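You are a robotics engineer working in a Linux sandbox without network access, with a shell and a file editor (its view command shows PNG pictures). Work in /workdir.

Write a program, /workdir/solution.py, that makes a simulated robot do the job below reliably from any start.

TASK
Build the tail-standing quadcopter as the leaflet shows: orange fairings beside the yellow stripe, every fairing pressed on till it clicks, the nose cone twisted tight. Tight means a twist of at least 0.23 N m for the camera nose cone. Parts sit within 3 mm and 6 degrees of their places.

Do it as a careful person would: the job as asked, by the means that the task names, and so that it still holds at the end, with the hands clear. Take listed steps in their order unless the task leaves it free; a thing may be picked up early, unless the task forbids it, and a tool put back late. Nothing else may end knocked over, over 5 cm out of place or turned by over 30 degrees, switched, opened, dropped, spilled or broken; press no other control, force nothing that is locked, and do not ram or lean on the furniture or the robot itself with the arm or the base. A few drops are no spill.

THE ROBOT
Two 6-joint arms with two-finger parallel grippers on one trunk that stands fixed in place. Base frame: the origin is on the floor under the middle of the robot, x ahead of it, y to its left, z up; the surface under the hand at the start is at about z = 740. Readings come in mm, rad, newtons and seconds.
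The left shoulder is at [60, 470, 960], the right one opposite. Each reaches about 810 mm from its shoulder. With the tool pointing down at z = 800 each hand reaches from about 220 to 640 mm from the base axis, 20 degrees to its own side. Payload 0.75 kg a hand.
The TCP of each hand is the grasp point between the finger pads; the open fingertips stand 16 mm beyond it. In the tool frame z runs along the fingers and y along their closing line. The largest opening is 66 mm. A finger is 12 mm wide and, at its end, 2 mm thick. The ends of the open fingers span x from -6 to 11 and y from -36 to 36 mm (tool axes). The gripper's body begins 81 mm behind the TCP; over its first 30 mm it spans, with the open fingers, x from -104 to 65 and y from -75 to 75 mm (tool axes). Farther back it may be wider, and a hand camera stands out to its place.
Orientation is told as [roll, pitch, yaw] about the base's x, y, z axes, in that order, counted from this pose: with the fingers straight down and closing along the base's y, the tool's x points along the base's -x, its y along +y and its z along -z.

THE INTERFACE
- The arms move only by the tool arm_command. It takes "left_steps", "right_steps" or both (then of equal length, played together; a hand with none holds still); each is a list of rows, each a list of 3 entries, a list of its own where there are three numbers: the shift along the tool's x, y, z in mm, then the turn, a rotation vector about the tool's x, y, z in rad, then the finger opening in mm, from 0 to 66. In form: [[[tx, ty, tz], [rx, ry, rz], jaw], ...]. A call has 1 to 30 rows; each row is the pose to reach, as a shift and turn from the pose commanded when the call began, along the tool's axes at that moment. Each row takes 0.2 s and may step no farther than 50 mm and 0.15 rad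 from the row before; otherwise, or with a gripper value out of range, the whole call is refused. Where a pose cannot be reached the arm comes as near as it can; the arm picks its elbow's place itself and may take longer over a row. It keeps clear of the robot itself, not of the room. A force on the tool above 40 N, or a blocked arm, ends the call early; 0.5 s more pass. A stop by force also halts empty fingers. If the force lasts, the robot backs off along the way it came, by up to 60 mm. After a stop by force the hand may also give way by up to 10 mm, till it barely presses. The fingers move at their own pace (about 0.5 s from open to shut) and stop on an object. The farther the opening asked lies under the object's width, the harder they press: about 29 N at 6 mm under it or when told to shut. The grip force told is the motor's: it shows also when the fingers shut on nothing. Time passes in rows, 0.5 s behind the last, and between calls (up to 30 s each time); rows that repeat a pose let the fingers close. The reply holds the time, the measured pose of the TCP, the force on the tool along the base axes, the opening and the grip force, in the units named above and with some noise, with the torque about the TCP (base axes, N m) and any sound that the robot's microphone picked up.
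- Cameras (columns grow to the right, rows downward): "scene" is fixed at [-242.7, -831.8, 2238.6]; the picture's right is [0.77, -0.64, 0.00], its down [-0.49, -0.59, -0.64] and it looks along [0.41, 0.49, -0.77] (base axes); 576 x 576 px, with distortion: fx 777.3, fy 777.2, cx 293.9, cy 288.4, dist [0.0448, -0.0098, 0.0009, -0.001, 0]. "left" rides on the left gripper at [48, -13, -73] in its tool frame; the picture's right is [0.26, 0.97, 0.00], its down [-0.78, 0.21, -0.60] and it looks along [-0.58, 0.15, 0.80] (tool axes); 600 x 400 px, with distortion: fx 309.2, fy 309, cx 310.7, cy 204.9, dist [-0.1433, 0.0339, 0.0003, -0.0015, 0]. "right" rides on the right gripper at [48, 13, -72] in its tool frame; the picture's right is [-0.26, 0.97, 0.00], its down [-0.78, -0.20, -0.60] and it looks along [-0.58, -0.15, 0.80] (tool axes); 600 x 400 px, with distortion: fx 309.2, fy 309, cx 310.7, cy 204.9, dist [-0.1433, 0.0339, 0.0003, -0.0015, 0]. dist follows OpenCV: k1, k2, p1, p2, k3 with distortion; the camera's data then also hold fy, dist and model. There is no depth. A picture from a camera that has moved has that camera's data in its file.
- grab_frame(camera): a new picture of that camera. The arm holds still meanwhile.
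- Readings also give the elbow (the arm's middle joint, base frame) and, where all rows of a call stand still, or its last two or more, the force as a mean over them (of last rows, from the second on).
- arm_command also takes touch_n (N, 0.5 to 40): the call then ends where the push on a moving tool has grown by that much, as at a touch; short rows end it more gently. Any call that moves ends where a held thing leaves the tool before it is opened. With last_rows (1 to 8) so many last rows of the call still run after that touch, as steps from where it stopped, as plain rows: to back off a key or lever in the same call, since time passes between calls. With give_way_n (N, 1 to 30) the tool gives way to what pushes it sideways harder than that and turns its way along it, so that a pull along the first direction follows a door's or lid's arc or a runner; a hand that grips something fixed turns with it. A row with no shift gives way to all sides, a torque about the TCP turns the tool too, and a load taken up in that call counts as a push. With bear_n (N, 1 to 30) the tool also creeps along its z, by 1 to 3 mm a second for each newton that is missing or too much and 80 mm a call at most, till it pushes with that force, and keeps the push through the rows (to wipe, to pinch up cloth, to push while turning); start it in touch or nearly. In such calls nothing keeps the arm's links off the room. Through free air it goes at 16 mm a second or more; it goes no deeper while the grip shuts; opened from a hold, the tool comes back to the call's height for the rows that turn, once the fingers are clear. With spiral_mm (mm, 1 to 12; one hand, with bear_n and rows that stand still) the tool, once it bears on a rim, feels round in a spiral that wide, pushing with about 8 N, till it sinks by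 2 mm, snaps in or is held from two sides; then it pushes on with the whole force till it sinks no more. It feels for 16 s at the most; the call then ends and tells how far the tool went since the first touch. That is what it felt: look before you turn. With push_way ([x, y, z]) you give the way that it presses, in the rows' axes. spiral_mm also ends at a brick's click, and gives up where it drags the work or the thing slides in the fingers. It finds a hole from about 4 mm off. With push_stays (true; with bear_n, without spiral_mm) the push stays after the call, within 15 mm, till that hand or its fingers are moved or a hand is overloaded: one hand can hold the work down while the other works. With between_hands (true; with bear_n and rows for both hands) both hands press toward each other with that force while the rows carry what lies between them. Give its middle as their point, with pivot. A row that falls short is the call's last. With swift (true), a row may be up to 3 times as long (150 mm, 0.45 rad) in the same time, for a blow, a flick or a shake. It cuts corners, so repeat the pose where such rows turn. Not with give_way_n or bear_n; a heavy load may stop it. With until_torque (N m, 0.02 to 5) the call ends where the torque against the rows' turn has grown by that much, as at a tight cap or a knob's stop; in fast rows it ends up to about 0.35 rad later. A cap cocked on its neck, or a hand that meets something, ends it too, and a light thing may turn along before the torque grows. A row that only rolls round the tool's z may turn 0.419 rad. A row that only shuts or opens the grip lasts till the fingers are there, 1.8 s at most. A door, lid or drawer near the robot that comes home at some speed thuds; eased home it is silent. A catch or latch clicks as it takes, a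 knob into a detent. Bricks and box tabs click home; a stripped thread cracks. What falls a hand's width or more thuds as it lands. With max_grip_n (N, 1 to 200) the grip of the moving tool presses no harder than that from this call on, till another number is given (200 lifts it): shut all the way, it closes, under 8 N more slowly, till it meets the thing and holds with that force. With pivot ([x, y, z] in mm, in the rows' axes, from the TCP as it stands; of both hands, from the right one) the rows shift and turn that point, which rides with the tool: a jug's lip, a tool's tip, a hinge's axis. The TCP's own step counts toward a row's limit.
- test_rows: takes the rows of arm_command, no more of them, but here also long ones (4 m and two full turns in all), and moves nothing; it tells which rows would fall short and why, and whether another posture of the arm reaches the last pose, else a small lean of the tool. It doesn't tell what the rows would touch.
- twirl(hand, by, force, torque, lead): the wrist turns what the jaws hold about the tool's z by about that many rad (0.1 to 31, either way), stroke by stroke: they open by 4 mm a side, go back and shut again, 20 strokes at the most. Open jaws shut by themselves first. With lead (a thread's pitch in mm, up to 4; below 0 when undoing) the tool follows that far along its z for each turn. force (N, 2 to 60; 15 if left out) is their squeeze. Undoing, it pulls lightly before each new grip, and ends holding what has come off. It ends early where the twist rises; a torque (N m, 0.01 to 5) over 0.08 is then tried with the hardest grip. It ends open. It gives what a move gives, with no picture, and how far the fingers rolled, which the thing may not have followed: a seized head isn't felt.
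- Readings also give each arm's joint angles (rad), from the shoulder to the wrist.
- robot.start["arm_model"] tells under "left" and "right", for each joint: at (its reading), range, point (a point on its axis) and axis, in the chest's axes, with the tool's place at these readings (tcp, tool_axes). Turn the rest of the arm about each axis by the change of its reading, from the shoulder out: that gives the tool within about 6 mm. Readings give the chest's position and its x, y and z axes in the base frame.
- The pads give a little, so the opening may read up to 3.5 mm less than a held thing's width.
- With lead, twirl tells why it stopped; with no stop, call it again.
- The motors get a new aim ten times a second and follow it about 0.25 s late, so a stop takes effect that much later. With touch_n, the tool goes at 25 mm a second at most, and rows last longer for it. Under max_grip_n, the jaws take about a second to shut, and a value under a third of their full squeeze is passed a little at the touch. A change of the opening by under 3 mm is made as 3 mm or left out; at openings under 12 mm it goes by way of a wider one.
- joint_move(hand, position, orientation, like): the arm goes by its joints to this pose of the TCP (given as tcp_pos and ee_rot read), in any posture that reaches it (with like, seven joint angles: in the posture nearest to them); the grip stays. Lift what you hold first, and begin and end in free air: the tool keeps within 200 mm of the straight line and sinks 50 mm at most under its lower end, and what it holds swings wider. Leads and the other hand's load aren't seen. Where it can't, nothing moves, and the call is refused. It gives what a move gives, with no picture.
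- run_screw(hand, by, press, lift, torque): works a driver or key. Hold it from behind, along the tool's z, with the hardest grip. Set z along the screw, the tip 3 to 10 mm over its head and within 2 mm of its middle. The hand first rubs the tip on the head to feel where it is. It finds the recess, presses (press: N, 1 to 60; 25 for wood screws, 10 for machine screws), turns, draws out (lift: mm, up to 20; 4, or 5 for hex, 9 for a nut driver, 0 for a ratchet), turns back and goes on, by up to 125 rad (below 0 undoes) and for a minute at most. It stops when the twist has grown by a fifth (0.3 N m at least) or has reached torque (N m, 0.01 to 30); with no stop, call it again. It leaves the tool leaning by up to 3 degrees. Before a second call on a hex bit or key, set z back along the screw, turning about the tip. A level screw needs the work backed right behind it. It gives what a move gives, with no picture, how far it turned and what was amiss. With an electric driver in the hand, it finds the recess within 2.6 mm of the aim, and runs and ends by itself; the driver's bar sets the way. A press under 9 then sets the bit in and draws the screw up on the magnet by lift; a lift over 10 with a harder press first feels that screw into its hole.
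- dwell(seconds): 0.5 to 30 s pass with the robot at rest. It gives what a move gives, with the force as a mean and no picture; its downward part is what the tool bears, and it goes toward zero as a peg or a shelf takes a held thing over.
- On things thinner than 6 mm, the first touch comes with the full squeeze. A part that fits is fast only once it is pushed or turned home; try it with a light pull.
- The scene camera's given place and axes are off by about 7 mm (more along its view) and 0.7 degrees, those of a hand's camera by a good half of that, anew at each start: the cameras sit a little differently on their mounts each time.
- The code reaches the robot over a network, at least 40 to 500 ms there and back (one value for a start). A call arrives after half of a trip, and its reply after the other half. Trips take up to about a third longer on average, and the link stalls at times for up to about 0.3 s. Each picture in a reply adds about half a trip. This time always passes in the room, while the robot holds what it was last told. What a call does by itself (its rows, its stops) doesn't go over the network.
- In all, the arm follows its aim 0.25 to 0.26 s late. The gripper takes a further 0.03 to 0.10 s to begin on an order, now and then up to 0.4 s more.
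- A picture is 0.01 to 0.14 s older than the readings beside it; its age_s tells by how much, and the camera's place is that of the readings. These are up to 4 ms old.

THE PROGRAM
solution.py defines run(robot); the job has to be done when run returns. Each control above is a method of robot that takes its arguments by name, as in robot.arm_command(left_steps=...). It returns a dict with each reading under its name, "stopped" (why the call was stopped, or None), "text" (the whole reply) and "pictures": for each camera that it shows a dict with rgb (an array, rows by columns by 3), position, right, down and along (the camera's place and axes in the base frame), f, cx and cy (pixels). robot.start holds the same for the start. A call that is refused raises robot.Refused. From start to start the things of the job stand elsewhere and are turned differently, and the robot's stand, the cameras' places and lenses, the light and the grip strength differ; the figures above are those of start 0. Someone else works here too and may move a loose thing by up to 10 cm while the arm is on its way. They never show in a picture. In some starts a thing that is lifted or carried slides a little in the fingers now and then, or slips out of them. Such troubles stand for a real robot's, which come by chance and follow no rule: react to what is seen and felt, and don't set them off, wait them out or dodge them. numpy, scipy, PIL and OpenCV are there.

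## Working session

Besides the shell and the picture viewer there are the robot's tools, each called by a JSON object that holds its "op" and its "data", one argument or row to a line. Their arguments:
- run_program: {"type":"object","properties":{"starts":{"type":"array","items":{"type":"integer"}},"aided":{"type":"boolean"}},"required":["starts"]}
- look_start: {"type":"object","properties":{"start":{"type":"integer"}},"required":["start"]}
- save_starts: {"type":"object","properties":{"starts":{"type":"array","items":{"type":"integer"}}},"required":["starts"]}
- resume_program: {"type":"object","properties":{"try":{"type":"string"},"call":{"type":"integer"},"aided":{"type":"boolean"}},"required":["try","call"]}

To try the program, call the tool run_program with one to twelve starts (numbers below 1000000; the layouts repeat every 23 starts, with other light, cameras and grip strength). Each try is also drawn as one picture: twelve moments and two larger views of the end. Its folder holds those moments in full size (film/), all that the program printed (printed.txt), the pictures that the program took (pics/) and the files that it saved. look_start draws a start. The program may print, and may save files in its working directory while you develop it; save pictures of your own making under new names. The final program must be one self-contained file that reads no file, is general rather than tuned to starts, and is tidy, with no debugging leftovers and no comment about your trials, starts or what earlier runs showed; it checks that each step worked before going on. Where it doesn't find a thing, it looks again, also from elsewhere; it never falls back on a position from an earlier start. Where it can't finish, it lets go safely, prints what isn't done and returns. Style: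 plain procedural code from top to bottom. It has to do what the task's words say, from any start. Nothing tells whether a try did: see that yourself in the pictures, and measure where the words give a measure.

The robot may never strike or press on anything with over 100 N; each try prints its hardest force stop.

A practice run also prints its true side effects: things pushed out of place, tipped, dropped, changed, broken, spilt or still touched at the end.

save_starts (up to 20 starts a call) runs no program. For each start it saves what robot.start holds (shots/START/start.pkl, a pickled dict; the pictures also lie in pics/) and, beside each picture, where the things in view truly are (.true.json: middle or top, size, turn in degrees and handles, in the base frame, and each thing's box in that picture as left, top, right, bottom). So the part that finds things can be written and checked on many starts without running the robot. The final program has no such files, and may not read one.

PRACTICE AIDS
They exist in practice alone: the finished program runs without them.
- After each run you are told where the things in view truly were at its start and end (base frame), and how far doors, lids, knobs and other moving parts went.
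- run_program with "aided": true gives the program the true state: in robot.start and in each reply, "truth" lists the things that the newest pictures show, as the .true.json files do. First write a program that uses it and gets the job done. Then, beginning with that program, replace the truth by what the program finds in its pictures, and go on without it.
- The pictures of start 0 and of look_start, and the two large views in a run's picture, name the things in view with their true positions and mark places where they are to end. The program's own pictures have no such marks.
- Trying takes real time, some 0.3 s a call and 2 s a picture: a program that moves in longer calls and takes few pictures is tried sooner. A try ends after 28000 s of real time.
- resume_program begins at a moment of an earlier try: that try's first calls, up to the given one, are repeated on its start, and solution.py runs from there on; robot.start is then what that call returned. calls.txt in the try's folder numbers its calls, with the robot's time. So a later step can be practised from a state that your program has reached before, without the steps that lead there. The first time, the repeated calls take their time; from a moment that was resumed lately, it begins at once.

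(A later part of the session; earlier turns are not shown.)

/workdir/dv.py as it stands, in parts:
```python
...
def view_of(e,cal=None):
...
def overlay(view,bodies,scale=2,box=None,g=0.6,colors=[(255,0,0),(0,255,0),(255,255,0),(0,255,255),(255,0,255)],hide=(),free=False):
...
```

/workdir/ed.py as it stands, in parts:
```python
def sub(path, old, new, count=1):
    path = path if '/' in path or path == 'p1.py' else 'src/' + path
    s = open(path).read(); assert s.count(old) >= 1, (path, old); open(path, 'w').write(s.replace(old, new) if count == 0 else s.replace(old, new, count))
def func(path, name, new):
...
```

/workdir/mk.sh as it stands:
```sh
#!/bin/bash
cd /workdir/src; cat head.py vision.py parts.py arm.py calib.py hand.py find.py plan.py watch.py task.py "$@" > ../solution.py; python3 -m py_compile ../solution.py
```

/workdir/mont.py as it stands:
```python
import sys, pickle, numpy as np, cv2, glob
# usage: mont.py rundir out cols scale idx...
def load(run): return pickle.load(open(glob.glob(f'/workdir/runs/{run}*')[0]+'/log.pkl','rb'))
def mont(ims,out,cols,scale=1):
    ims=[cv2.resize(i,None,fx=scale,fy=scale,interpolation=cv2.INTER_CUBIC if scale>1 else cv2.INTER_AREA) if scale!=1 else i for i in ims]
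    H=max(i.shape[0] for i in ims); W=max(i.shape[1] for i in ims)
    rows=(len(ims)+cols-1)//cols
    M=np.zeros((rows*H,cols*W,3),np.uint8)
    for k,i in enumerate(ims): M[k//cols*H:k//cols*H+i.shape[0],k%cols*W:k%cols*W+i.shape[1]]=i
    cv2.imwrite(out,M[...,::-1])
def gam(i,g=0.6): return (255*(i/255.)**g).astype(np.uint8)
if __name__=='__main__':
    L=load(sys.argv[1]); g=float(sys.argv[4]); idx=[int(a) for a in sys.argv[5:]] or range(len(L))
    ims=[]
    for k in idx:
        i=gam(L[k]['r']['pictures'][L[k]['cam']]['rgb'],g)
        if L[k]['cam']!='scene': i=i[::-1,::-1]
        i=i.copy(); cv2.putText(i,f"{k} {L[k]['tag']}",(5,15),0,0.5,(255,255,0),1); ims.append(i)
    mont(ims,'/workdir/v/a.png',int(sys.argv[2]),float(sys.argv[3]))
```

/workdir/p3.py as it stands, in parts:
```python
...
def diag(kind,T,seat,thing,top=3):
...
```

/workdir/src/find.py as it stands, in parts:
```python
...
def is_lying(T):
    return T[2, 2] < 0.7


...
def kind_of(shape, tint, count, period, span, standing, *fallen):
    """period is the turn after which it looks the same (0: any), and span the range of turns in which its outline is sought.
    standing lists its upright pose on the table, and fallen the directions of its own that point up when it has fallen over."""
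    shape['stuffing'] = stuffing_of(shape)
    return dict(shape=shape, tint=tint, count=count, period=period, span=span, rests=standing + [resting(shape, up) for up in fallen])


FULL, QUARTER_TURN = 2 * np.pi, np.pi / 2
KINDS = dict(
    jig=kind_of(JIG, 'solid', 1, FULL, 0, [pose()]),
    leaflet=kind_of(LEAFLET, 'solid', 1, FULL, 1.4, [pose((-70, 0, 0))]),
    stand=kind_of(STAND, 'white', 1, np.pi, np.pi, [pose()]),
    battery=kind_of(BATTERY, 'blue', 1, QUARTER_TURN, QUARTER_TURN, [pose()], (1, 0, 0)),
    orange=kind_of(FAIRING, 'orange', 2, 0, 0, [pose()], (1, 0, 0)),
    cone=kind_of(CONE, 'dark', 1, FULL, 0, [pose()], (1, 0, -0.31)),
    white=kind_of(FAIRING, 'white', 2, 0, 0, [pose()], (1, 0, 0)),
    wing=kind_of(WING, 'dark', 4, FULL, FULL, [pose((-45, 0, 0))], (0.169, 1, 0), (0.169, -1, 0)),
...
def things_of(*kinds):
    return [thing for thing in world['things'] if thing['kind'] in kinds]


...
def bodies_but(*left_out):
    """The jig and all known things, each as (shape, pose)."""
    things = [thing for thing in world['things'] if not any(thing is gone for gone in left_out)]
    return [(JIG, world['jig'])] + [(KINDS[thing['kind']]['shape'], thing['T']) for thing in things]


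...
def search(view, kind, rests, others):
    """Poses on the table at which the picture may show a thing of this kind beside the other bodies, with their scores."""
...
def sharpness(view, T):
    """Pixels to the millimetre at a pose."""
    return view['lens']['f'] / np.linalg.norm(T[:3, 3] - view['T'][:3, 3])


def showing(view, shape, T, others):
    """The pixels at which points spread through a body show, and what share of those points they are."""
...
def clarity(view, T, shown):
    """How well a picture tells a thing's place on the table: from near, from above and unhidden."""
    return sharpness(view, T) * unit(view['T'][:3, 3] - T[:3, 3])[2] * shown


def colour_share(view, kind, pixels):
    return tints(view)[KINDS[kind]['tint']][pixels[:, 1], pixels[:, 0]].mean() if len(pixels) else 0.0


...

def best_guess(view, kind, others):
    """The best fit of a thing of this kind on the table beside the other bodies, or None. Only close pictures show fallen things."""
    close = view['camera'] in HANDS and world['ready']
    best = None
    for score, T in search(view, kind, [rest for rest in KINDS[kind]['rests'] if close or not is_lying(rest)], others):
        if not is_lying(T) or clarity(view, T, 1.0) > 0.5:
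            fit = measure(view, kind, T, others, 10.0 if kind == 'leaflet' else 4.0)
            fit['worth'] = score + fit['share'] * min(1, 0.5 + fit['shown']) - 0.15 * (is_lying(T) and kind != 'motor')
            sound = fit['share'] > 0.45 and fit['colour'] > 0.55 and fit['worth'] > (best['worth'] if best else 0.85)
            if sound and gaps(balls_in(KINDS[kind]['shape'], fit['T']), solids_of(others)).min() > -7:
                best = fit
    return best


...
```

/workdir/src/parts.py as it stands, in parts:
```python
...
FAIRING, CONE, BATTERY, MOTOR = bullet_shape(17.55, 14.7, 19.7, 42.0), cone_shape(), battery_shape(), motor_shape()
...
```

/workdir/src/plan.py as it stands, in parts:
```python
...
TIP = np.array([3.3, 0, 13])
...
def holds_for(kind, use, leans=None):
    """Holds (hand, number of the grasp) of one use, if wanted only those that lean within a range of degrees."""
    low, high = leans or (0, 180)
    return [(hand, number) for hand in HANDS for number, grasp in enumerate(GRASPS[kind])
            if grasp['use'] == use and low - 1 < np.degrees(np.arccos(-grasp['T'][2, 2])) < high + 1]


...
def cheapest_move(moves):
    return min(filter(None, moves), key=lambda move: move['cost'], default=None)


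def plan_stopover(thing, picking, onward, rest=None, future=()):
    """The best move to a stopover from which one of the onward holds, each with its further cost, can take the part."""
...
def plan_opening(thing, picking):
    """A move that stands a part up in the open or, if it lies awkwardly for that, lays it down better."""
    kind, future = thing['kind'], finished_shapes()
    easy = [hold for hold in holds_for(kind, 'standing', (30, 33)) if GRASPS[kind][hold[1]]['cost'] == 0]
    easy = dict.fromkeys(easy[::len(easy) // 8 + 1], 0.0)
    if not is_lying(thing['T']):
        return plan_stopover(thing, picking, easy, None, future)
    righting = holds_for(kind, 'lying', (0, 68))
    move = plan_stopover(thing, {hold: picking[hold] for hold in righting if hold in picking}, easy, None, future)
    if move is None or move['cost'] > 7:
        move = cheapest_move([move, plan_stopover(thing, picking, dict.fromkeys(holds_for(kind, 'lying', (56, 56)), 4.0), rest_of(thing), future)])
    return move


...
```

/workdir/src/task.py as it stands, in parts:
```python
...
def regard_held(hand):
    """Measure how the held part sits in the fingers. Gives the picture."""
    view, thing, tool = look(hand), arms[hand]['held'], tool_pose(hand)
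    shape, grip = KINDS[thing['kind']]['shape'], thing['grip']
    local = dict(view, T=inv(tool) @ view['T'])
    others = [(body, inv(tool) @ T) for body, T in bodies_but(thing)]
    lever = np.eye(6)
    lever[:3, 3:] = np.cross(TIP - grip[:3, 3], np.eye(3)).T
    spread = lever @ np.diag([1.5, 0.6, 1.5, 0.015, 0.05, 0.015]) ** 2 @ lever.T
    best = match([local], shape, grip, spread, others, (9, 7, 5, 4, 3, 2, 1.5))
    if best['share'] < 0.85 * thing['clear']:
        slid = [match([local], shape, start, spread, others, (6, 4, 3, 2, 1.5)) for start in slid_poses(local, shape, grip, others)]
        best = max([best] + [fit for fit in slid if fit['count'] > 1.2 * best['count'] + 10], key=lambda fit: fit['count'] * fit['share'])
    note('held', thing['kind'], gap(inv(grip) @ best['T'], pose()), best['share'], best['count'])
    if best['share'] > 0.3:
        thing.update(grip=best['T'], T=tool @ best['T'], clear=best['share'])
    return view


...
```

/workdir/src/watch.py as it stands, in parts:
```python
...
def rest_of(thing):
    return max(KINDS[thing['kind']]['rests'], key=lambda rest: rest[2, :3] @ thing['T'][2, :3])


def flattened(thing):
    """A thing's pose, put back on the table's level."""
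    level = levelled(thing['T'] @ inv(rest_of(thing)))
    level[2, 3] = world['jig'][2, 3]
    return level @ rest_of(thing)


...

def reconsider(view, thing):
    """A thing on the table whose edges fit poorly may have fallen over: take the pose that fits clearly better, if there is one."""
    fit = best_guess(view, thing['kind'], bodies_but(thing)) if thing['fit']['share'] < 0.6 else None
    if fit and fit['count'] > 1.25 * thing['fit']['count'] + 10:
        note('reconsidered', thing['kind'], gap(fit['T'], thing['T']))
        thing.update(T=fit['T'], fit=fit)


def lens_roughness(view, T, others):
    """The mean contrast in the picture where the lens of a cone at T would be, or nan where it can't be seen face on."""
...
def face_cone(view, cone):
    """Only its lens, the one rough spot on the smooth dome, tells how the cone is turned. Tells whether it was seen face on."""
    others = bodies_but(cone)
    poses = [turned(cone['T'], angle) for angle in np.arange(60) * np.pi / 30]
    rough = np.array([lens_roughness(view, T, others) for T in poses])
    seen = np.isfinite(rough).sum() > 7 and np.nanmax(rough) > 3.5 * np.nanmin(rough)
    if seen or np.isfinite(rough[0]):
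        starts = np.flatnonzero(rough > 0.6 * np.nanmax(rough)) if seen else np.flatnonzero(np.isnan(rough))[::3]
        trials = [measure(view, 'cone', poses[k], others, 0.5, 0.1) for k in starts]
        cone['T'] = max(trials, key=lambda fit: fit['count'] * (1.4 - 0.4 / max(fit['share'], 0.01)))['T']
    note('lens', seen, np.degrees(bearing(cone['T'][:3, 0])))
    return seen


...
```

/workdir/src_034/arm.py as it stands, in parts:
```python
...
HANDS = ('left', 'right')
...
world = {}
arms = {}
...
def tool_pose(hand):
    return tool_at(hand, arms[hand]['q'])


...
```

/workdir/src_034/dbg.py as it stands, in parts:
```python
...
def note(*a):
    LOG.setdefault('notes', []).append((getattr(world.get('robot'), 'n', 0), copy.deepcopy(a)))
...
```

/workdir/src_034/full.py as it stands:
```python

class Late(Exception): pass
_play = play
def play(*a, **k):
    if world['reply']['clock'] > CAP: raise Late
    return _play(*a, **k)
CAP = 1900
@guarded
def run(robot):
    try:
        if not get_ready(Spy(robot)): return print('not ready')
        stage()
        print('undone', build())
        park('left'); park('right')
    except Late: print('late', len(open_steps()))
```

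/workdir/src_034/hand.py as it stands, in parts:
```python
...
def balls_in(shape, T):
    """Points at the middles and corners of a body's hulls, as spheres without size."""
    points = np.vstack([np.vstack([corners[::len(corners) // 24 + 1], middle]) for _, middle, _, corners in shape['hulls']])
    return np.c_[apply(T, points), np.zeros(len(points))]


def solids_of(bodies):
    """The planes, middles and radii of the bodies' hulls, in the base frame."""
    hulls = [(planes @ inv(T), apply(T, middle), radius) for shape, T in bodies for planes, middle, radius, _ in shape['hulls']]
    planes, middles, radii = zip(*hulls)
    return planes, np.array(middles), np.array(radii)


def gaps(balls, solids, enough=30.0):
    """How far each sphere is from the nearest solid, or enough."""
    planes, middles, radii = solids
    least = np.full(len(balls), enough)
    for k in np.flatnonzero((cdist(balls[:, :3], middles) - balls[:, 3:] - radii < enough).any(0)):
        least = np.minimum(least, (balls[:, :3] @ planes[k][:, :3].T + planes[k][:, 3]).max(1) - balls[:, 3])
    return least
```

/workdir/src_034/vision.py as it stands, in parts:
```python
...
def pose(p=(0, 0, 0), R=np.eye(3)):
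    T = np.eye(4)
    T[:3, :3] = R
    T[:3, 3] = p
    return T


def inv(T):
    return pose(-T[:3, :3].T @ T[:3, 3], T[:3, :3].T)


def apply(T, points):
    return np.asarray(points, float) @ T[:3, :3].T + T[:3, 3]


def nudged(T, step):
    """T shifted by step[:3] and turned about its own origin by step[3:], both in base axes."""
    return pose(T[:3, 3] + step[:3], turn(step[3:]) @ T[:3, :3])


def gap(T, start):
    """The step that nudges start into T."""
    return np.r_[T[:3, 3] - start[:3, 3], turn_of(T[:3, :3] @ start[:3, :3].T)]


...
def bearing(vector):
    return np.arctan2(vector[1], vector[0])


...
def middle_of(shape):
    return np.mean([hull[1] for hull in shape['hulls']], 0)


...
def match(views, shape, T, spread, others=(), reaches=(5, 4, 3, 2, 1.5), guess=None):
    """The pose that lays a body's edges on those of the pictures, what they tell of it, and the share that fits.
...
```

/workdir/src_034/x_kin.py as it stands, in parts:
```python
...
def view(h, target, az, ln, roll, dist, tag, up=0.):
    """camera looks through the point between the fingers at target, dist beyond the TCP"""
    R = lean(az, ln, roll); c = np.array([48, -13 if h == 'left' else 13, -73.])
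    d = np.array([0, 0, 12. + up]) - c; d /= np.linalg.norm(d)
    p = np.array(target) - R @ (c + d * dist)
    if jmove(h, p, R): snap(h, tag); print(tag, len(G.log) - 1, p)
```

```bash
cd /workdir && cat dv.py ed.py nt.sh && cat > edit1.py <<'EOF'
from ed import *
sub('find.py', """FULL, QUARTER_TURN = 2 * np.pi, np.pi / 2
KINDS""", """FULL, QUARTER_TURN = 2 * np.pi, np.pi / 2
NOSE_DOWN = [(np.cos(tilt), 0, -np.sin(tilt)) for tilt in (0.15, 0.5, 0.85, 1.2)]
KINDS""")
sub('find.py', "orange=kind_of(FAIRING, 'orange', 2, 0, 0, [pose()], (1, 0, 0)),", "orange=kind_of(FAIRING, 'orange', 2, 0, 0, [pose()], *NOSE_DOWN),")
sub('find.py', "white=kind_of(FAIRING, 'white', 2, 0, 0, [pose()], (1, 0, 0)),", "white=kind_of(FAIRING, 'white', 2, 0, 0, [pose()], *NOSE_DOWN),")
func('find.py', 'measure', '''def spread_about(point, T, sizes):
    """The covariance of the nudges of a pose that shift it and turn it about a point by these sizes."""
    lever = np.eye(6)
    lever[:3, 3:] = np.cross(point - T[:3, 3], np.eye(3)).T
    return lever @ np.diag(sizes) ** 2 @ lever.T


def measure(view, kind, T, others, shift=4.0, spin=0.1, rise=0.7):
    """Lay a resting thing's edges on the picture. Adds how much of it shows, and how much of that has its colour."""
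    shape = KINDS[kind]['shape']
    if is_lying(T):
        rock = 0.15 if shape is FAIRING else 0.05
        spread = spread_about(apply(T, middle_of(shape)), T, [shift, shift, rise + 0.5, rock, rock, 1.5 * spin])
    else:
        spread = np.diag([shift, shift, rise, 0.002, 0.002, spin if KINDS[kind]['period'] else 1e-4]) ** 2
    far = np.clip((1.5 * max(shift, rise) + 1) * sharpness(view, T), 2.5, 9)
    fit = match([view], shape, T, spread, others, np.geomspace(far, 1.5, 5))
    pixels, fit['shown'] = showing(view, shape, fit['T'], others)
    fit['colour'] = colour_share(view, kind, pixels)
    return fit
''')
sub('task.py', """    lever = np.eye(6)
    lever[:3, 3:] = np.cross(TIP - grip[:3, 3], np.eye(3)).T
    spread = lever @ np.diag([1.5, 0.6, 1.5, 0.015, 0.05, 0.015]) ** 2 @ lever.T
""", """    spread = spread_about(TIP, grip, [1.5, 0.6, 1.5, 0.015, 0.05, 0.015])
""")
sub('plan.py', """        move = cheapest_move([move, plan_stopover(thing, picking, dict.fromkeys(holds_for(kind, 'lying', (56, 56)), 4.0), rest_of(thing), future)])
""", """        flattest = max(KINDS[kind]['rests'], key=lambda rest: rest[2, :2] @ thing['T'][2, :2])
        move = cheapest_move([move, plan_stopover(thing, picking, dict.fromkeys(holds_for(kind, 'lying', (56, 56)), 4.0), flattest, future)])
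""")
EOF
python3 edit1.py && ./mk.sh dbg.py full.py && cat > q3.py <<'EOF'
from dv import *
import time
for run,ns in (('035_start92',(93,98,101,114,119)),('035_start99',(150,153,157,160,175,179)),('035_start98',(228,255,261,277,282,298,304)),('035_start96',(175,))):
  L=load(run)
  for n in ns:
    e=min(L,key=lambda e:abs(e['n']-n)); v=view_of(e); world.update(copy.deepcopy(e['after'])[0])
    ws=things_of('white'); tip=apply(tool_pose(e['cam']),[0,0,40]); t=min(ws,key=lambda t:np.linalg.norm(t['T'][:3,3]-tip)-200*is_lying(t['T'])); o=bodies_but(t)
    t0=time.time(); out=[]
    for score,T in search(v,'white',KINDS['white']['rests'],o):
        f=measure(v,'white',T,o); out.append((f['count'],score,f['share'],f['colour'],f['shown'],-np.arcsin(f['T'][2,2]),np.degrees(bearing(f['T'][:3,2])),clarity(v,T,1.0)))
    print(run[9:],e['n'],'%.1fs'%(time.time()-t0),len(out))
    out=np.array(out)
    if len(out):
      w=out[:,1]+out[:,2]*np.minimum(1,.5+out[:,4])-0.15*(out[:,5]>-0.7)
      print('   worth',out[w.argmax()],w.max()); print('   count',out[out[:,0].argmax()],w[out[:,0].argmax()])
EOF
python3 q3.py
```

```text
# offline access to the program's modules
import os,sys,glob
os.chdir('/workdir')
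for f in ['head','vision','parts','arm','calib']+[x for x in ['hand','find','plan','watch','task'] if os.path.exists(f'src/{x}.py')]+['dbg']: exec(compile(open(f'/workdir/src/{f}.py').read(),f+'.py','exec'))
from mont import load, mont, gam
def use(e):
    w,a=copy.deepcopy(e['snap']); world.clear(); world.update(w); world.setdefault('sightings',[]); arms.update(a); world['reply']=e['state']
def view_of(e,cal=None):
    use(e)
    if cal:
        for h in HANDS: arms[h]['errors']=cal[1][1][h]['errors']
        world['jig']=cal[1][0]['jig']
    c=e['cam']; v=make_view(e['r']['pictures'][c]); v['camera']=c
    if c in HANDS:
        v['q']=arms[c]['q'].copy(); v['T']=tool_pose(c)@camera_mount(c)
        if 'finger_free' in globals(): v['free']=finger_free(c,v)
    return v
def cp(path): return pickle.load(open(glob.glob('/workdir/runs/'+path)[0],'rb'))
def calls(run): return pickle.load(open(glob.glob(f'/workdir/runs/{run}*')[0]+'/calls.pkl','rb'))
def overlay(view,bodies,scale=2,box=None,g=0.6,colors=[(255,0,0),(0,255,0),(255,255,0),(0,255,255),(255,0,255)],hide=(),free=False):
    im=gam(view['rgb'].astype(np.uint8),g)
    if free: im=np.where(view['free'][...,None],im,(im*np.array([1,0.8,0.5])).astype(np.uint8))
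    im=cv2.resize(im,None,fx=scale,fy=scale,interpolation=cv2.INTER_CUBIC)
    for i,(s,T) in enumerate(bodies):
        _,_,uv,n=visible_edges(view,s,T,list(bodies)+list(hide))
        for u in uv:
            p=((u+0.5)*scale-0.5).round().astype(int); cv2.circle(im,(int(p[0]),int(p[1])),1 if scale>=3 else 0,colors[i%len(colors)],-1)
    if box is not None:
        c,w,h=box; c=pixels_of(view,np.array(c,float)) if len(c)==3 else c
        x0=int(np.clip(c[0]-w/2,0,view['rgb'].shape[1]-w)*scale); y0=int(np.clip(c[1]-h/2,0,view['rgb'].shape[0]-h)*scale); im=im[y0:y0+int(h*scale),x0:x0+int(w*scale)]
    if view.get('camera')!='scene': im=im[::-1,::-1]
    return np.ascontiguousarray(im)
def rectify(v,T,ur,vr,s=4,g=0.5,grid=10):
    # plane = T's x (columns) and y (rows)
    U,V=np.meshgrid(np.arange(ur[0],ur[1],1/s),np.arange(vr[0],vr[1],1/s)); P=np.stack([U,V,0*U],-1)
    im=gam(np.clip(sample(v['rgb'],pixels_of(v,apply(T,P))),0,255).astype(np.uint8),g)
    for u in range(int(np.ceil(ur[0]/grid)*grid),int(ur[1]),grid):
        for w in range(int(np.ceil(vr[0]/grid)*grid),int(vr[1]),grid): cv2.circle(im,(int((u-ur[0])*s),int((w-vr[0])*s)),2 if u==0 or w==0 else 1,(255,0,0),-1)
        if u%(2*grid)==0: cv2.putText(im,str(u),(int((u-ur[0])*s)-10,12),0,0.4,(0,0,255),1)
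    for w in range(int(np.ceil(vr[0]/grid/2)*grid*2),int(vr[1]),2*grid): cv2.putText(im,str(w),(2,int((w-vr[0])*s)+4),0,0.4,(0,0,255),1)
    return im
def plot(panels,cols,out='v/a.png',W=420,H=330):
    ims=[]
    for title,series in panels:
        im=np.full((H,W,3),255,np.uint8); X=np.concatenate([s[0] for s in series]); Y=np.concatenate([s[1] for s in series])
        x0,x1,y0,y1=X.min(),X.max(),Y.min(),Y.max(); f=lambda x,y:(int(30+(x-x0)/(x1-x0+1e-9)*(W-40)),int(H-20-(y-y0)/(y1-y0+1e-9)*(H-40)))
        cv2.line(im,f(x0,0),f(x1,0),(200,200,200)); cv2.line(im,f(0,y0),f(0,y1),(200,200,200))
        for s,c in zip(series,[(220,0,0),(0,150,0),(0,0,230),(0,0,0),(230,140,0),(160,0,160)]*3):
            for x,y in zip(s[0],s[1]): cv2.circle(im,f(x,y),2,c,-1)
            if len(s)>2: cv2.polylines(im,[np.array([f(x,y) for x,y in zip(s[0],s[1])])],False,c)
        cv2.putText(im,f'{title} x[{x0:.1f},{x1:.1f}] y[{y0:.1f},{y1:.1f}]',(5,14),0,0.45,(0,0,0),1); ims.append(im)
    mont(ims,out,cols)
def sub(path, old, new, count=1):
    path = path if '/' in path or path == 'p1.py' else 'src/' + path
    s = open(path).read(); assert s.count(old) >= 1, (path, old); open(path, 'w').write(s.replace(old, new) if count == 0 else s.replace(old, new, count))
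def func(path, name, new):
    import re
    path = 'src/' + path; s = open(path).read()
    m = re.search(r'^def %s\(.*?(?=^\S|\Z)' % name, s, re.S | re.M) if False else None
    lines = s.split('\n'); a = next(i for i, l in enumerate(lines) if l.startswith('def %s(' % name))
    b = next((i for i in range(a + 1, len(lines)) if lines[i][:1] not in ('', ' ')), len(lines))
    while lines[b - 1] == '': b -= 1
    if new: lines[a:b] = new.strip('\n').split('\n')
    else: lines[a:b + 2] = []
    open(path, 'w').write('\n'.join(lines))
#!/bin/bash
grep -v -e recheck -e 'travel' -e ' jig ' -e 'found scene' $(ls -d runs/$1*)/notes.txt | cut -c1-${2:-150}
92 93 2.4s 28
   worth [167.     0.88   0.99   1.     1.     0.9  160.21   0.56] 1.7238866221337092
   count [167.     0.88   0.99   1.     1.     0.9  160.21   0.56] 1.7238866221337092
92 98 1.2s 17
   worth [155.73   0.47   0.89   0.87   1.     0.89 160.23   2.37] 1.2124597521223124
   count [155.73   0.47   0.89   0.87   1.     0.89 160.23   2.37] 1.2124597521223124
92 98 1.2s 17
   worth [155.73   0.47   0.89   0.87   1.     0.89 160.23   2.37] 1.2124597521223124
   count [155.73   0.47   0.89   0.87   1.     0.89 160.23   2.37] 1.2124597521223124
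92 114 1.1s 12
   worth [164.55   0.77   0.93   0.93   1.     0.89  96.33   1.63] 1.5515536912486703
   count [164.55   0.77   0.93   0.93   1.     0.89  96.33   1.63] 1.5515536912486703
92 119 0.7s 5
   worth [156.29   0.4    0.91   0.73   1.     0.89  96.3    2.54] 1.158912235722926
   count [156.29   0.4    0.91   0.73   1.     0.89  96.3    2.54] 1.158912235722926
99 150 2.0s 17
   worth [125.     0.66   1.     0.96   0.97   0.88 -48.4    1.03] 1.510487174987793
   count [ 134.75    0.46    0.78    1.      0.99    1.25 -174.11    0.16] 1.0922273108377563
99 153 1.0s 12
   worth [174.     0.86   0.99   0.98   1.     0.88 -48.13   1.57] 1.6984456430781973
   count [174.     0.86   0.99   0.98   1.     0.88 -48.13   1.57] 1.6984456430781973
99 157 1.0s 13
   worth [172.16   0.9    0.97   0.98   1.     0.88 -47.91   1.48] 1.718219568013265
   count [172.16   0.9    0.97   0.98   1.     0.88 -47.91   1.48] 1.718219568013265
99 159 1.1s 15
   worth [176.     0.85   1.     0.98   1.     0.88 -47.98   2.32] 1.704535222053528
   count [176.     0.85   1.     0.98   1.     0.88 -47.98   2.32] 1.704535222053528
99 174 0.8s 10
   worth [ 86.     0.91   0.99   1.     1.     0.15 -90.66   1.21] 1.7492460630405908
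   count [ 86.     0.91   0.99   1.     1.     0.15 -90.66   1.21] 1.7492460630405908
99 179 0.7s 9
   worth [ 90.     0.91   1.     1.     1.     0.16 -90.54   1.98] 1.7634857058525086
   count [ 90.     0.91   1.     1.     1.     0.16 -90.54   1.98] 1.7634857058525086
98 228 0.6s 5
   worth [ 84.75   0.85   0.9    1.     1.     0.2  -83.5    1.05] 1.6051240125595543
   count [147.59   0.87   0.81   1.     1.     0.49 -82.08   1.08] 1.5308846245497376
98 255 0.4s 5
   worth [158.77   0.89   0.88   1.     1.     0.54 -82.18   2.17] 1.6192176361796982
   count [160.81   0.78   0.89   1.     1.     0.54 -82.19   2.34] 1.525682935689197
98 261 3.0s 9
   worth [ 63.2    0.49   0.73   1.     1.     0.53 -82.56   0.78] 1.0776982622750775
   count [ 63.38   0.47   0.74   1.     1.     0.54 -82.63   0.75] 1.0559305882995171
98 278 2.9s 28
   worth [  85.26    0.9     0.97    1.      1.      0.52 -173.08    0.8 ] 1.7196378559223473
   count [  87.19    0.84    0.97    1.      1.      0.54 -172.83    0.81] 1.6574616549970236
98 282 1.7s 21
   worth [ 58.05   0.71   0.88   1.     1.    -1.57 -77.83   1.45] 1.5936045110208568
   count [ 130.      0.66    0.72    0.98    1.      0.52 -173.      1.65] 1.2331070793999568
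98 299 0.6s 7
   worth [149.69   0.92   0.9    1.     1.     0.49 -60.02   1.56] 1.6751681081393333
   count [149.69   0.92   0.9    1.     1.     0.49 -60.02   1.56] 1.6751681081393333
98 304 0.5s 6
   worth [ 94.8    0.89   0.9    1.     1.     0.53 -60.43   1.92] 1.6441920746816683
   count [120.45   0.79   0.73   1.     1.     0.57 -59.98   2.08] 1.3669250690386958
96 175 1.6s 22
   worth [  27.      0.6     0.68    0.96    0.9    -1.57 -126.72    0.84] 1.2769161343574524
   count [ 133.24    0.46    0.79    1.      1.      0.94 -168.29    0.34] 1.1007014115954585
```

```bash
cd /workdir && cat > q4.py <<'EOF'
from dv import *
ims=[]
for run,ns in (('035_start98',(228,282,304)),('035_start96',(175,))):
  L=load(run)
  for n in ns:
    e=min(L,key=lambda e:abs(e['n']-n)); v=view_of(e); world.update(copy.deepcopy(e['after'])[0])
    ws=things_of('white'); tip=apply(tool_pose(e['cam']),[0,0,40]); t=min(ws,key=lambda t:np.linalg.norm(t['T'][:3,3]-tip)-200*is_lying(t['T'])); o=bodies_but(t)
    out=[]
    for score,T in search(v,'white',KINDS['white']['rests'],o):
        f=measure(v,'white',T,o); f['worth']=score+f['share']*min(1,.5+f['shown'])-0.15*is_lying(T); out.append(f)
    for key in ('worth','count'):
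        f=max(out,key=lambda f:f[key]); w=int(70*sharpness(v,f['T']))
        ims.append(cv2.resize(overlay(v,[(FAIRING,f['T'])],3,(apply(f['T'],middle_of(FAIRING)),w,w),hide=o),(280,280)))
mont(ims,'v/a.png',4)
EOF
python3 q4.py
```

```text
(no output)
```

View /workdir/v/a.png

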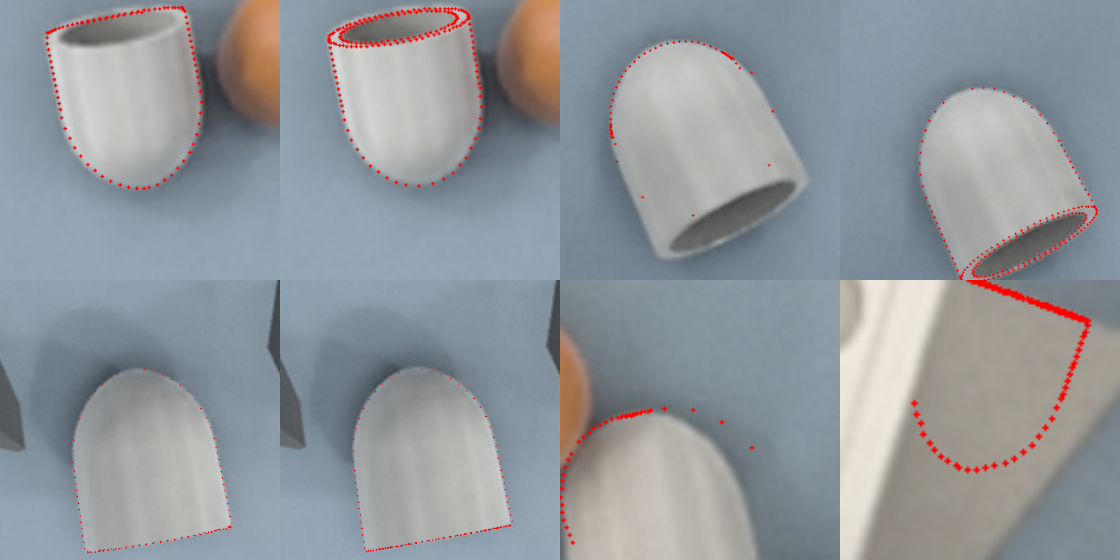

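```bash
cd /workdir && cat > edit2.py <<'EOF'
from ed import *
func('find.py', 'best_guess', '''def evidence(fit):
    """The edge samples that fit, less a part of those that don't."""
    return fit['count'] * (1.4 - 0.4 / max(fit['share'], 0.01))


def best_guess(view, kind, others):
    """The best fit of a thing of this kind on the table beside the other bodies, or None. Only close pictures show fallen things."""
    shape, close, found = KINDS[kind]['shape'], view['camera'] in HANDS and world['ready'], []
    for score, T in search(view, kind, [rest for rest in KINDS[kind]['rests'] if close or not is_lying(rest)], others):
        if not is_lying(T) or clarity(view, T, 1.0) > 0.5:
            fit = measure(view, kind, T, others, 10.0 if kind == 'leaflet' else 4.0)
            fit['worth'] = score + fit['share'] * min(1, 0.5 + fit['shown']) - 0.15 * (is_lying(T) and kind != 'motor')
            sound = fit['share'] > 0.45 and fit['colour'] > 0.55 and fit['worth'] > 0.85
            if sound and gaps(balls_in(shape, fit['T']), solids_of(others)).min() > -7:
                found.append(fit)
    best = max(found, key=lambda fit: fit['worth'], default=None)
    if best and shape is FAIRING:
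        rivals = [fit for fit in found if np.linalg.norm((fit['T'] - best['T'])[:3] @ [*middle_of(shape), 1]) < 25]
        return max(rivals, key=lambda fit: evidence(fit) + 40 * fit['worth'])
    return best
''')
func('watch.py', 'reconsider', '''def reconsider(view, thing):
    """A thing whose edges fit poorly may have fallen over, and a fallen fairing is much like a standing one:
    take the pose that fits clearly better, if there is one."""
    doubtful = thing['fit']['share'] < 0.6 or KINDS[thing['kind']]['shape'] is FAIRING
    fit = best_guess(view, thing['kind'], bodies_but(thing)) if doubtful else None
    if fit and np.linalg.norm((fit['T'] - thing['T'])[:2, 3]) < 90 and evidence(fit) > 1.25 * evidence(thing['fit']) + 10:
        note('reconsidered', thing['kind'], gap(fit['T'], thing['T']))
        thing.update(T=fit['T'], fit=fit)
''')
sub('watch.py', "cone['T'] = max(trials, key=lambda fit: fit['count'] * (1.4 - 0.4 / max(fit['share'], 0.01)))['T']", "cone['T'] = max(trials, key=evidence)['T']")
EOF
python3 edit2.py && ./mk.sh dbg.py full.py && cat > q5.py <<'EOF'
from dv import *
import sys
# standing fairings in close views: does best_guess ever prefer a lying pose?
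bad=0; tot=0
for run in sys.argv[1:]:
  L=load(run)
  for e in L:
    if e['cam']=='scene' or 'after' not in e or not e['snap'][0]['ready']: continue
    v=view_of(e); world.update(copy.deepcopy(e['after'])[0])
    if arms[e['cam']]['held']: continue
    tip=apply(tool_pose(e['cam']),[0,0,60])
    for t in things_of('white','orange'):
        if t['seat'] is None and np.linalg.norm(t['T'][:3,3]-tip)<90:
            o=bodies_but(t); f0=measure(v,t['kind'],flattened(t),o); f=best_guess(v,t['kind'],o); tot+=1
            if f and (is_lying(f['T']) or is_lying(t['T'])):
                print(run,e['n'],t['kind'],'had tilt %.2f ev %.0f sh %.2f'%(-np.arcsin(t['T'][2,2]),evidence(f0),f0['share']),'new tilt %.2f ev %.0f sh %.2f'%(-np.arcsin(f['T'][2,2]),evidence(f),f['share']), 'FLIP' if evidence(f)>1.25*evidence(f0)+10 else '')
print(tot)
EOF
(python3 q5.py 034_start70 034_start71 034_start72 034_start81 > /tmp/o1 2>&1 &  python3 q5.py 034_start85 034_start86 034_start90 034_start84 035_start98 > /tmp/o2 2>&1; wait); cat /tmp/o1 /tmp/o2
```

```text
63
035_start98 231 white had tilt -0.02 ev 33 sh 0.74 new tilt 0.54 ev 99 sh 0.93 FLIP
035_start98 253 white had tilt -0.01 ev 80 sh 0.80 new tilt 0.51 ev 120 sh 0.80 FLIP
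035_start98 255 white had tilt 0.13 ev 53 sh 0.67 new tilt 0.54 ev 150 sh 0.88 FLIP
035_start98 259 white had tilt -0.01 ev 65 sh 0.85 new tilt 0.54 ev 68 sh 0.86 
035_start98 261 white had tilt -0.01 ev 47 sh 0.68 new tilt 0.53 ev 54 sh 0.73 
035_start98 278 white had tilt -0.00 ev 63 sh 0.81 new tilt 0.54 ev 86 sh 0.98 
035_start98 282 white had tilt 0.08 ev 77 sh 0.82 new tilt 0.49 ev 109 sh 0.73 FLIP
035_start98 284 white had tilt 0.11 ev 69 sh 0.76 new tilt 0.52 ev 148 sh 0.87 FLIP
035_start98 299 white had tilt -0.01 ev 97 sh 0.86 new tilt 0.49 ev 143 sh 0.90 FLIP
035_start98 302 white had tilt 0.01 ev 78 sh 0.92 new tilt 0.53 ev 76 sh 0.91 
035_start98 304 white had tilt 0.01 ev 89 sh 0.90 new tilt 0.57 ev 103 sh 0.73 
84
```

```bash
cd /workdir && grep -h -e probe -e MOVE -e fitted -e 'held up' runs/035_start92*/notes.txt | grep -A16 'MOVE motor' | cut -c1-140 | head -40; echo; grep -h -e probe -e MOVE -e fitted -e 'held' -e 'recheck stand' runs/035_start100*/notes.txt | grep -A45 'MOVE motor' | cut -c1-140 | head -70
```

```text
141 MOVE motor right (stand,3) 0.71 62.00 [353.0 -211.6 753.2]
163 probe (stand,3) 0 [1.9 0.4 25.1] [-7.7 -6.0 12.0]
173 probe (stand,3) 0 [1.1 1.2 24.0] [-8.8 -7.9 10.5]
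186 probe (stand,3) 0 [-0.8 -5.9 18.7] [-6.2 -1.0 9.8]
194 probe (stand,3) 0 [-1.0 -1.1 18.5] [-0.5 -0.4 2.2]
201 probe (stand,3) 0 [-0.3 -0.7 15.7] [1.4 0.7 2.1]
207 fitted (stand,3) True True [0.8 -0.5 -0.3 0.00 -0.00 1.3]

97 MOVE motor right (stand,3) 1.24 62.00 [355.9 -324.4 752.6]
99 recheck stand [1.2 0.6 -0.01 0.00] 0.34 0.81 0.96 0.40
101 recheck stand [0.8 -0.8 -0.5 0.00] 0.23 0.80 0.93 0.31
106 held motor [0.01 -0.6 -0.17 -0.02 0.04 0.00] 0.41 22.31
108 held motor [-0.19 -0.21 -0.16 -0.02 0.01 0.00] 0.35 19.13
116 held motor [0.3 -0.02 0.08 0.00 -0.04 -0.00] 0.42 23.43
116 probe (stand,3) 0 [-0.7 -0.12 25.8] [-9.8 -1.1 15.1]
121 held motor [0.17 -0.08 0.13 -0.00 -0.02 -0.00] 0.45 25.84
121 recheck stand [-0.21 0.04 0.3 0.01] 0.42 0.71 0.94 0.33
121 probe (stand,3) 1 [-1.0 -0.6 25.3] [-10.8 -2.7 13.7]
126 held motor [-0.07 0.10 -0.4 0.01 -0.02 -0.00] 0.42 24.40
126 recheck stand [0.12 0.06 0.01 0.00] 0.41 0.75 0.96 0.33
126 probe (stand,3) 2 [-0.16 0.3 24.9] [-10.7 -2.0 14.4]
131 held motor [0.05 -0.05 -0.11 0.00 -0.01 -0.00] 0.42 24.53
131 recheck stand [0.12 -0.18 0.02 0.00] 0.43 0.78 0.96 0.34
131 probe (stand,3) 2 [-0.21 0.12 24.7] [-8.9 -2.7 14.1]
138 held motor [0.02 -0.10 -0.07 -0.00 -0.00 -0.00] 0.52 30.20
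138 recheck stand [0.03 0.3 0.04 -0.00] 0.42 0.78 0.96 0.34
138 probe (stand,3) 2 [-0.08 -0.09 24.8] [-9.3 -2.4 13.2]
146 held motor [-0.03 0.01 -0.13 0.00 -0.01 -0.00] 0.48 28.11
146 recheck stand [-0.01 -0.12 -0.08 0.00] 0.41 0.80 0.93 0.33
146 probe (stand,3) 3 [-1.7 0.4 24.6] [-9.5 -2.0 13.1]
151 held motor [-0.02 0.00 -0.05 0.00 -0.00 -0.00] 0.51 29.44
151 recheck stand [0.09 -0.01 -0.03 -0.00] 0.42 0.82 0.93 0.34
151 probe (stand,3) 3 [-1.3 0.9 24.7] [-9.9 -2.1 15.6]
156 held motor [0.13 -0.06 0.3 -0.00 -0.00 0.00] 0.49 27.82
156 recheck stand [0.15 0.03 0.19 -0.00] 0.40 0.79 0.95 0.33
156 probe (stand,3) 4 [-0.4 -1.1 24.7] [-5.0 -3.0 11.3]
162 held motor [-0.01 -0.00 -0.04 0.00 -0.00 -0.00] 0.48 27.39
162 recheck stand [-0.09 -0.3 -0.02 0.00] 0.42 0.80 0.93 0.34
162 probe (stand,3) 5 [-0.6 1.7 25.0] [-10.4 -1.7 12.8]
168 held motor [0.07 0.02 0.21 -0.00 0.00 0.00] 0.47 27.07
168 recheck stand [0.6 0.04 -0.20 -0.00] 0.42 0.77 0.93 0.34
168 probe (stand,3) 5 [-0.4 0.8 25.1] [-9.2 -1.6 13.5]
172 held motor [-0.08 0.18 -0.15 0.01 -0.00 -0.00] 0.44 25.65
172 recheck stand [-0.5 1.4 -0.08 0.00] 0.31 0.75 0.92 0.33
177 held motor [0.10 -0.3 0.11 -0.01 -0.00 -0.00] 0.47 26.78
177 probe (stand,3) 0 [-0.4 -0.09 25.0] [-11.2 -2.8 14.2]
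183 held motor [0.02 -0.03 -0.14 0.00 -0.02 -0.00] 0.44 25.28
183 probe (stand,3) 1 [-0.8 -0.4 24.8] [-10.2 -2.3 15.9]
191 held motor [0.03 -0.07 0.06 -0.00 -0.00 -0.00] 0.44 25.67
191 recheck stand [0.17 -0.4 0.24 0.00] 0.36 0.70 0.93 0.30
191 probe (stand,3) 2 [-0.8 -0.12 24.5] [-8.2 -1.3 14.3]
196 held motor [0.01 -0.01 0.04 -0.00 -0.00 -0.00] 0.44 25.78
196 recheck stand [0.3 -0.04 -0.21 -0.00] 0.36 0.68 0.94 0.30
196 probe (stand,3) 2 [-0.6 0.23 24.7] [-8.1 -1.4 12.8]
```

```bash
cd /workdir && cat cr.py | head -30; python3 cr.py 3 420 90 035_start100/116:motor 138:motor 156:motor
```

```text
# cr.py cols size mm RUN/call[:kind] ... crops around the thing of that kind nearest the tool (state after the picture)
from dv import *
cols,size,mm=map(int,sys.argv[1:4]); ims=[]; LL={}; run=None
for a in sys.argv[4:]:
    a,_,kind=a.partition(':'); r,_,n=a.rpartition('/'); run=r or run
    if run not in LL: LL={run:load(run)}
    e=min(LL[run],key=lambda e:abs(e['n']-int(n))); v=view_of(e); c=e['cam']
    if 'after' in e: world.update(copy.deepcopy(e['after'])[0])
    tip=apply(tool_pose(c),[0,0,40]) if c in HANDS else world['jig'][:3,3]
    ts=[apply(t['T'],middle_of(KINDS[t['kind']]['shape'])) for t in world['things'] if t['kind']==kind or not kind]
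    ts=[p for p in ts if in_picture(v,pixels_of(v,p[None]))[0]] or [tip]
    p=min(ts,key=lambda p:np.linalg.norm(p-tip)); w=min(mm*sharpness(v,pose(p)),399)
    im=cv2.resize(overlay(v,bodies_but(),3,(p,w,w),0.55),(size,size),interpolation=cv2.INTER_AREA); cv2.putText(im,'%s/%d'%(run[9:],e['n']),(2,12),0,0.45,(255,255,0)); ims.append(im)
mont(ims,'v/a.png',cols)
```

View /workdir/v/a.png

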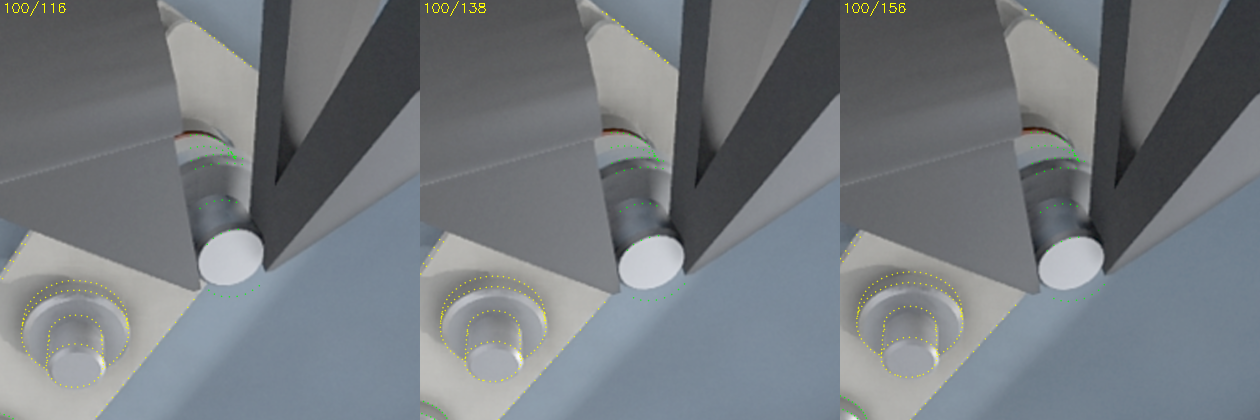

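```bash
cd /workdir && grep -h 'held motor' runs/034_start7[012]*/notes.txt | awk '{print $(NF-1)"/"int($NF)}' | tr '\n' ' '; echo; cat > q6.py <<'EOF'
from dv import *
L=load('035_start100'); ims=[]
for n in (106,116,138):
    e=min(L,key=lambda e:abs(e['n']-n)); v=view_of(e); hand=e['cam']
    t=arms[hand]['held']; tool=tool_pose(hand); grip=t['grip']
    local=dict(v,T=inv(tool)@v['T']); others=[(b,inv(tool)@T) for b,T in bodies_but(t)]
    spread=spread_about(TIP,grip,[1.5,.6,1.5,.015,.05,.015])
    rng=np.random.default_rng(0); res=[]
    for k in range(150):
        T=nudged(grip,rng.multivariate_normal(np.zeros(6),spread_about(TIP,grip,[3,1,3,.04,.15,.04])))
        res.append(match([local],MOTOR,T,spread,others,(5,4,3,2,1.5)))
    res.sort(key=lambda f:-evidence(f))
    for f in res[:3]: print(n,f['share'],f['count'],gap(inv(grip)@f['T'],pose()),gap(f['T'],grip))
    for T in (grip,res[0]['T']):
        p=apply(T,[0,0,0]); im=overlay(local,[(MOTOR,T)],4,(p,150,150),0.5,hide=others,free=True); ims.append(cv2.resize(im,(400,400)))
mont(ims,'v/a.png',4)
EOF
python3 q6.py
```

```text
0.55/87 0.53/62 0.53/84 0.50/64 0.66/65 0.64/63 0.54/53 0.57/58 0.58/60 0.55/57 0.55/97 0.53/76 0.53/59 0.55/61 0.60/65 0.49/78 0.62/78 0.63/60 0.64/61 0.52/84 0.60/78 0.59/99 0.53/88 0.45/63 0.62/102 0.57/75 0.68/70 0.68/69 0.67/67 0.51/90 0.47/82 0.51/72 0.49/55 0.47/53 0.50/56 0.54/77 0.71/79 0.60/99 0.55/75 0.60/65 0.56/91 0.65/78 0.56/85 0.59/90 0.65/77 0.76/69 0.77/70 0.77/70 0.51/76 0.68/81 
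106 0.5337463067777894 29.88979317955621 [ 0.77  0.63 -4.49  0.06 -0.04 -0.03] [-4.38  0.41  1.32 -0.05 -0.06 -0.02]
106 0.5538794014652546 28.247849474727985 [ 0.99  0.88 -2.74  0.04 -0.   -0.06] [-2.98  0.59  0.25 -0.07 -0.02 -0.01]
106 0.5583159157543721 27.915795787718608 [ 1.29  1.02 -2.03  0.03 -0.01 -0.05] [-2.5   0.65 -0.37 -0.06 -0.02 -0.  ]
116 0.5014948184225549 28.08370983166308 [ 1.96  1.2  -2.64  0.04 -0.14 -0.03] [-3.42  0.57 -0.51 -0.02 -0.14  0.01]
116 0.49043171468273733 27.46417602223329 [ 1.59  1.76 -2.6   0.09 -0.1   0.04] [-3.28  1.22 -0.35  0.01 -0.12 -0.08]
116 0.4840856080355958 26.140622833922173 [ 1.76  1.76 -1.88  0.04 -0.1   0.02] [-2.75  1.19 -0.85  0.01 -0.11 -0.02]
138 0.5877535479659683 31.73869159016229 [ 1.57  1.18 -2.32  0.05 -0.06  0.01] [-2.91  0.64 -0.6  -0.   -0.07 -0.03]
138 0.5665725680900228 32.86120894922132 [ 1.67  1.41 -2.26  0.08 -0.07  0.04] [-2.94  0.84 -0.76  0.01 -0.08 -0.07]
138 0.552164079452345 33.1298447671407 [ 1.87  0.81 -2.19  0.03 -0.08 -0.  ] [-2.86  0.21 -0.84 -0.   -0.08 -0.01]
```

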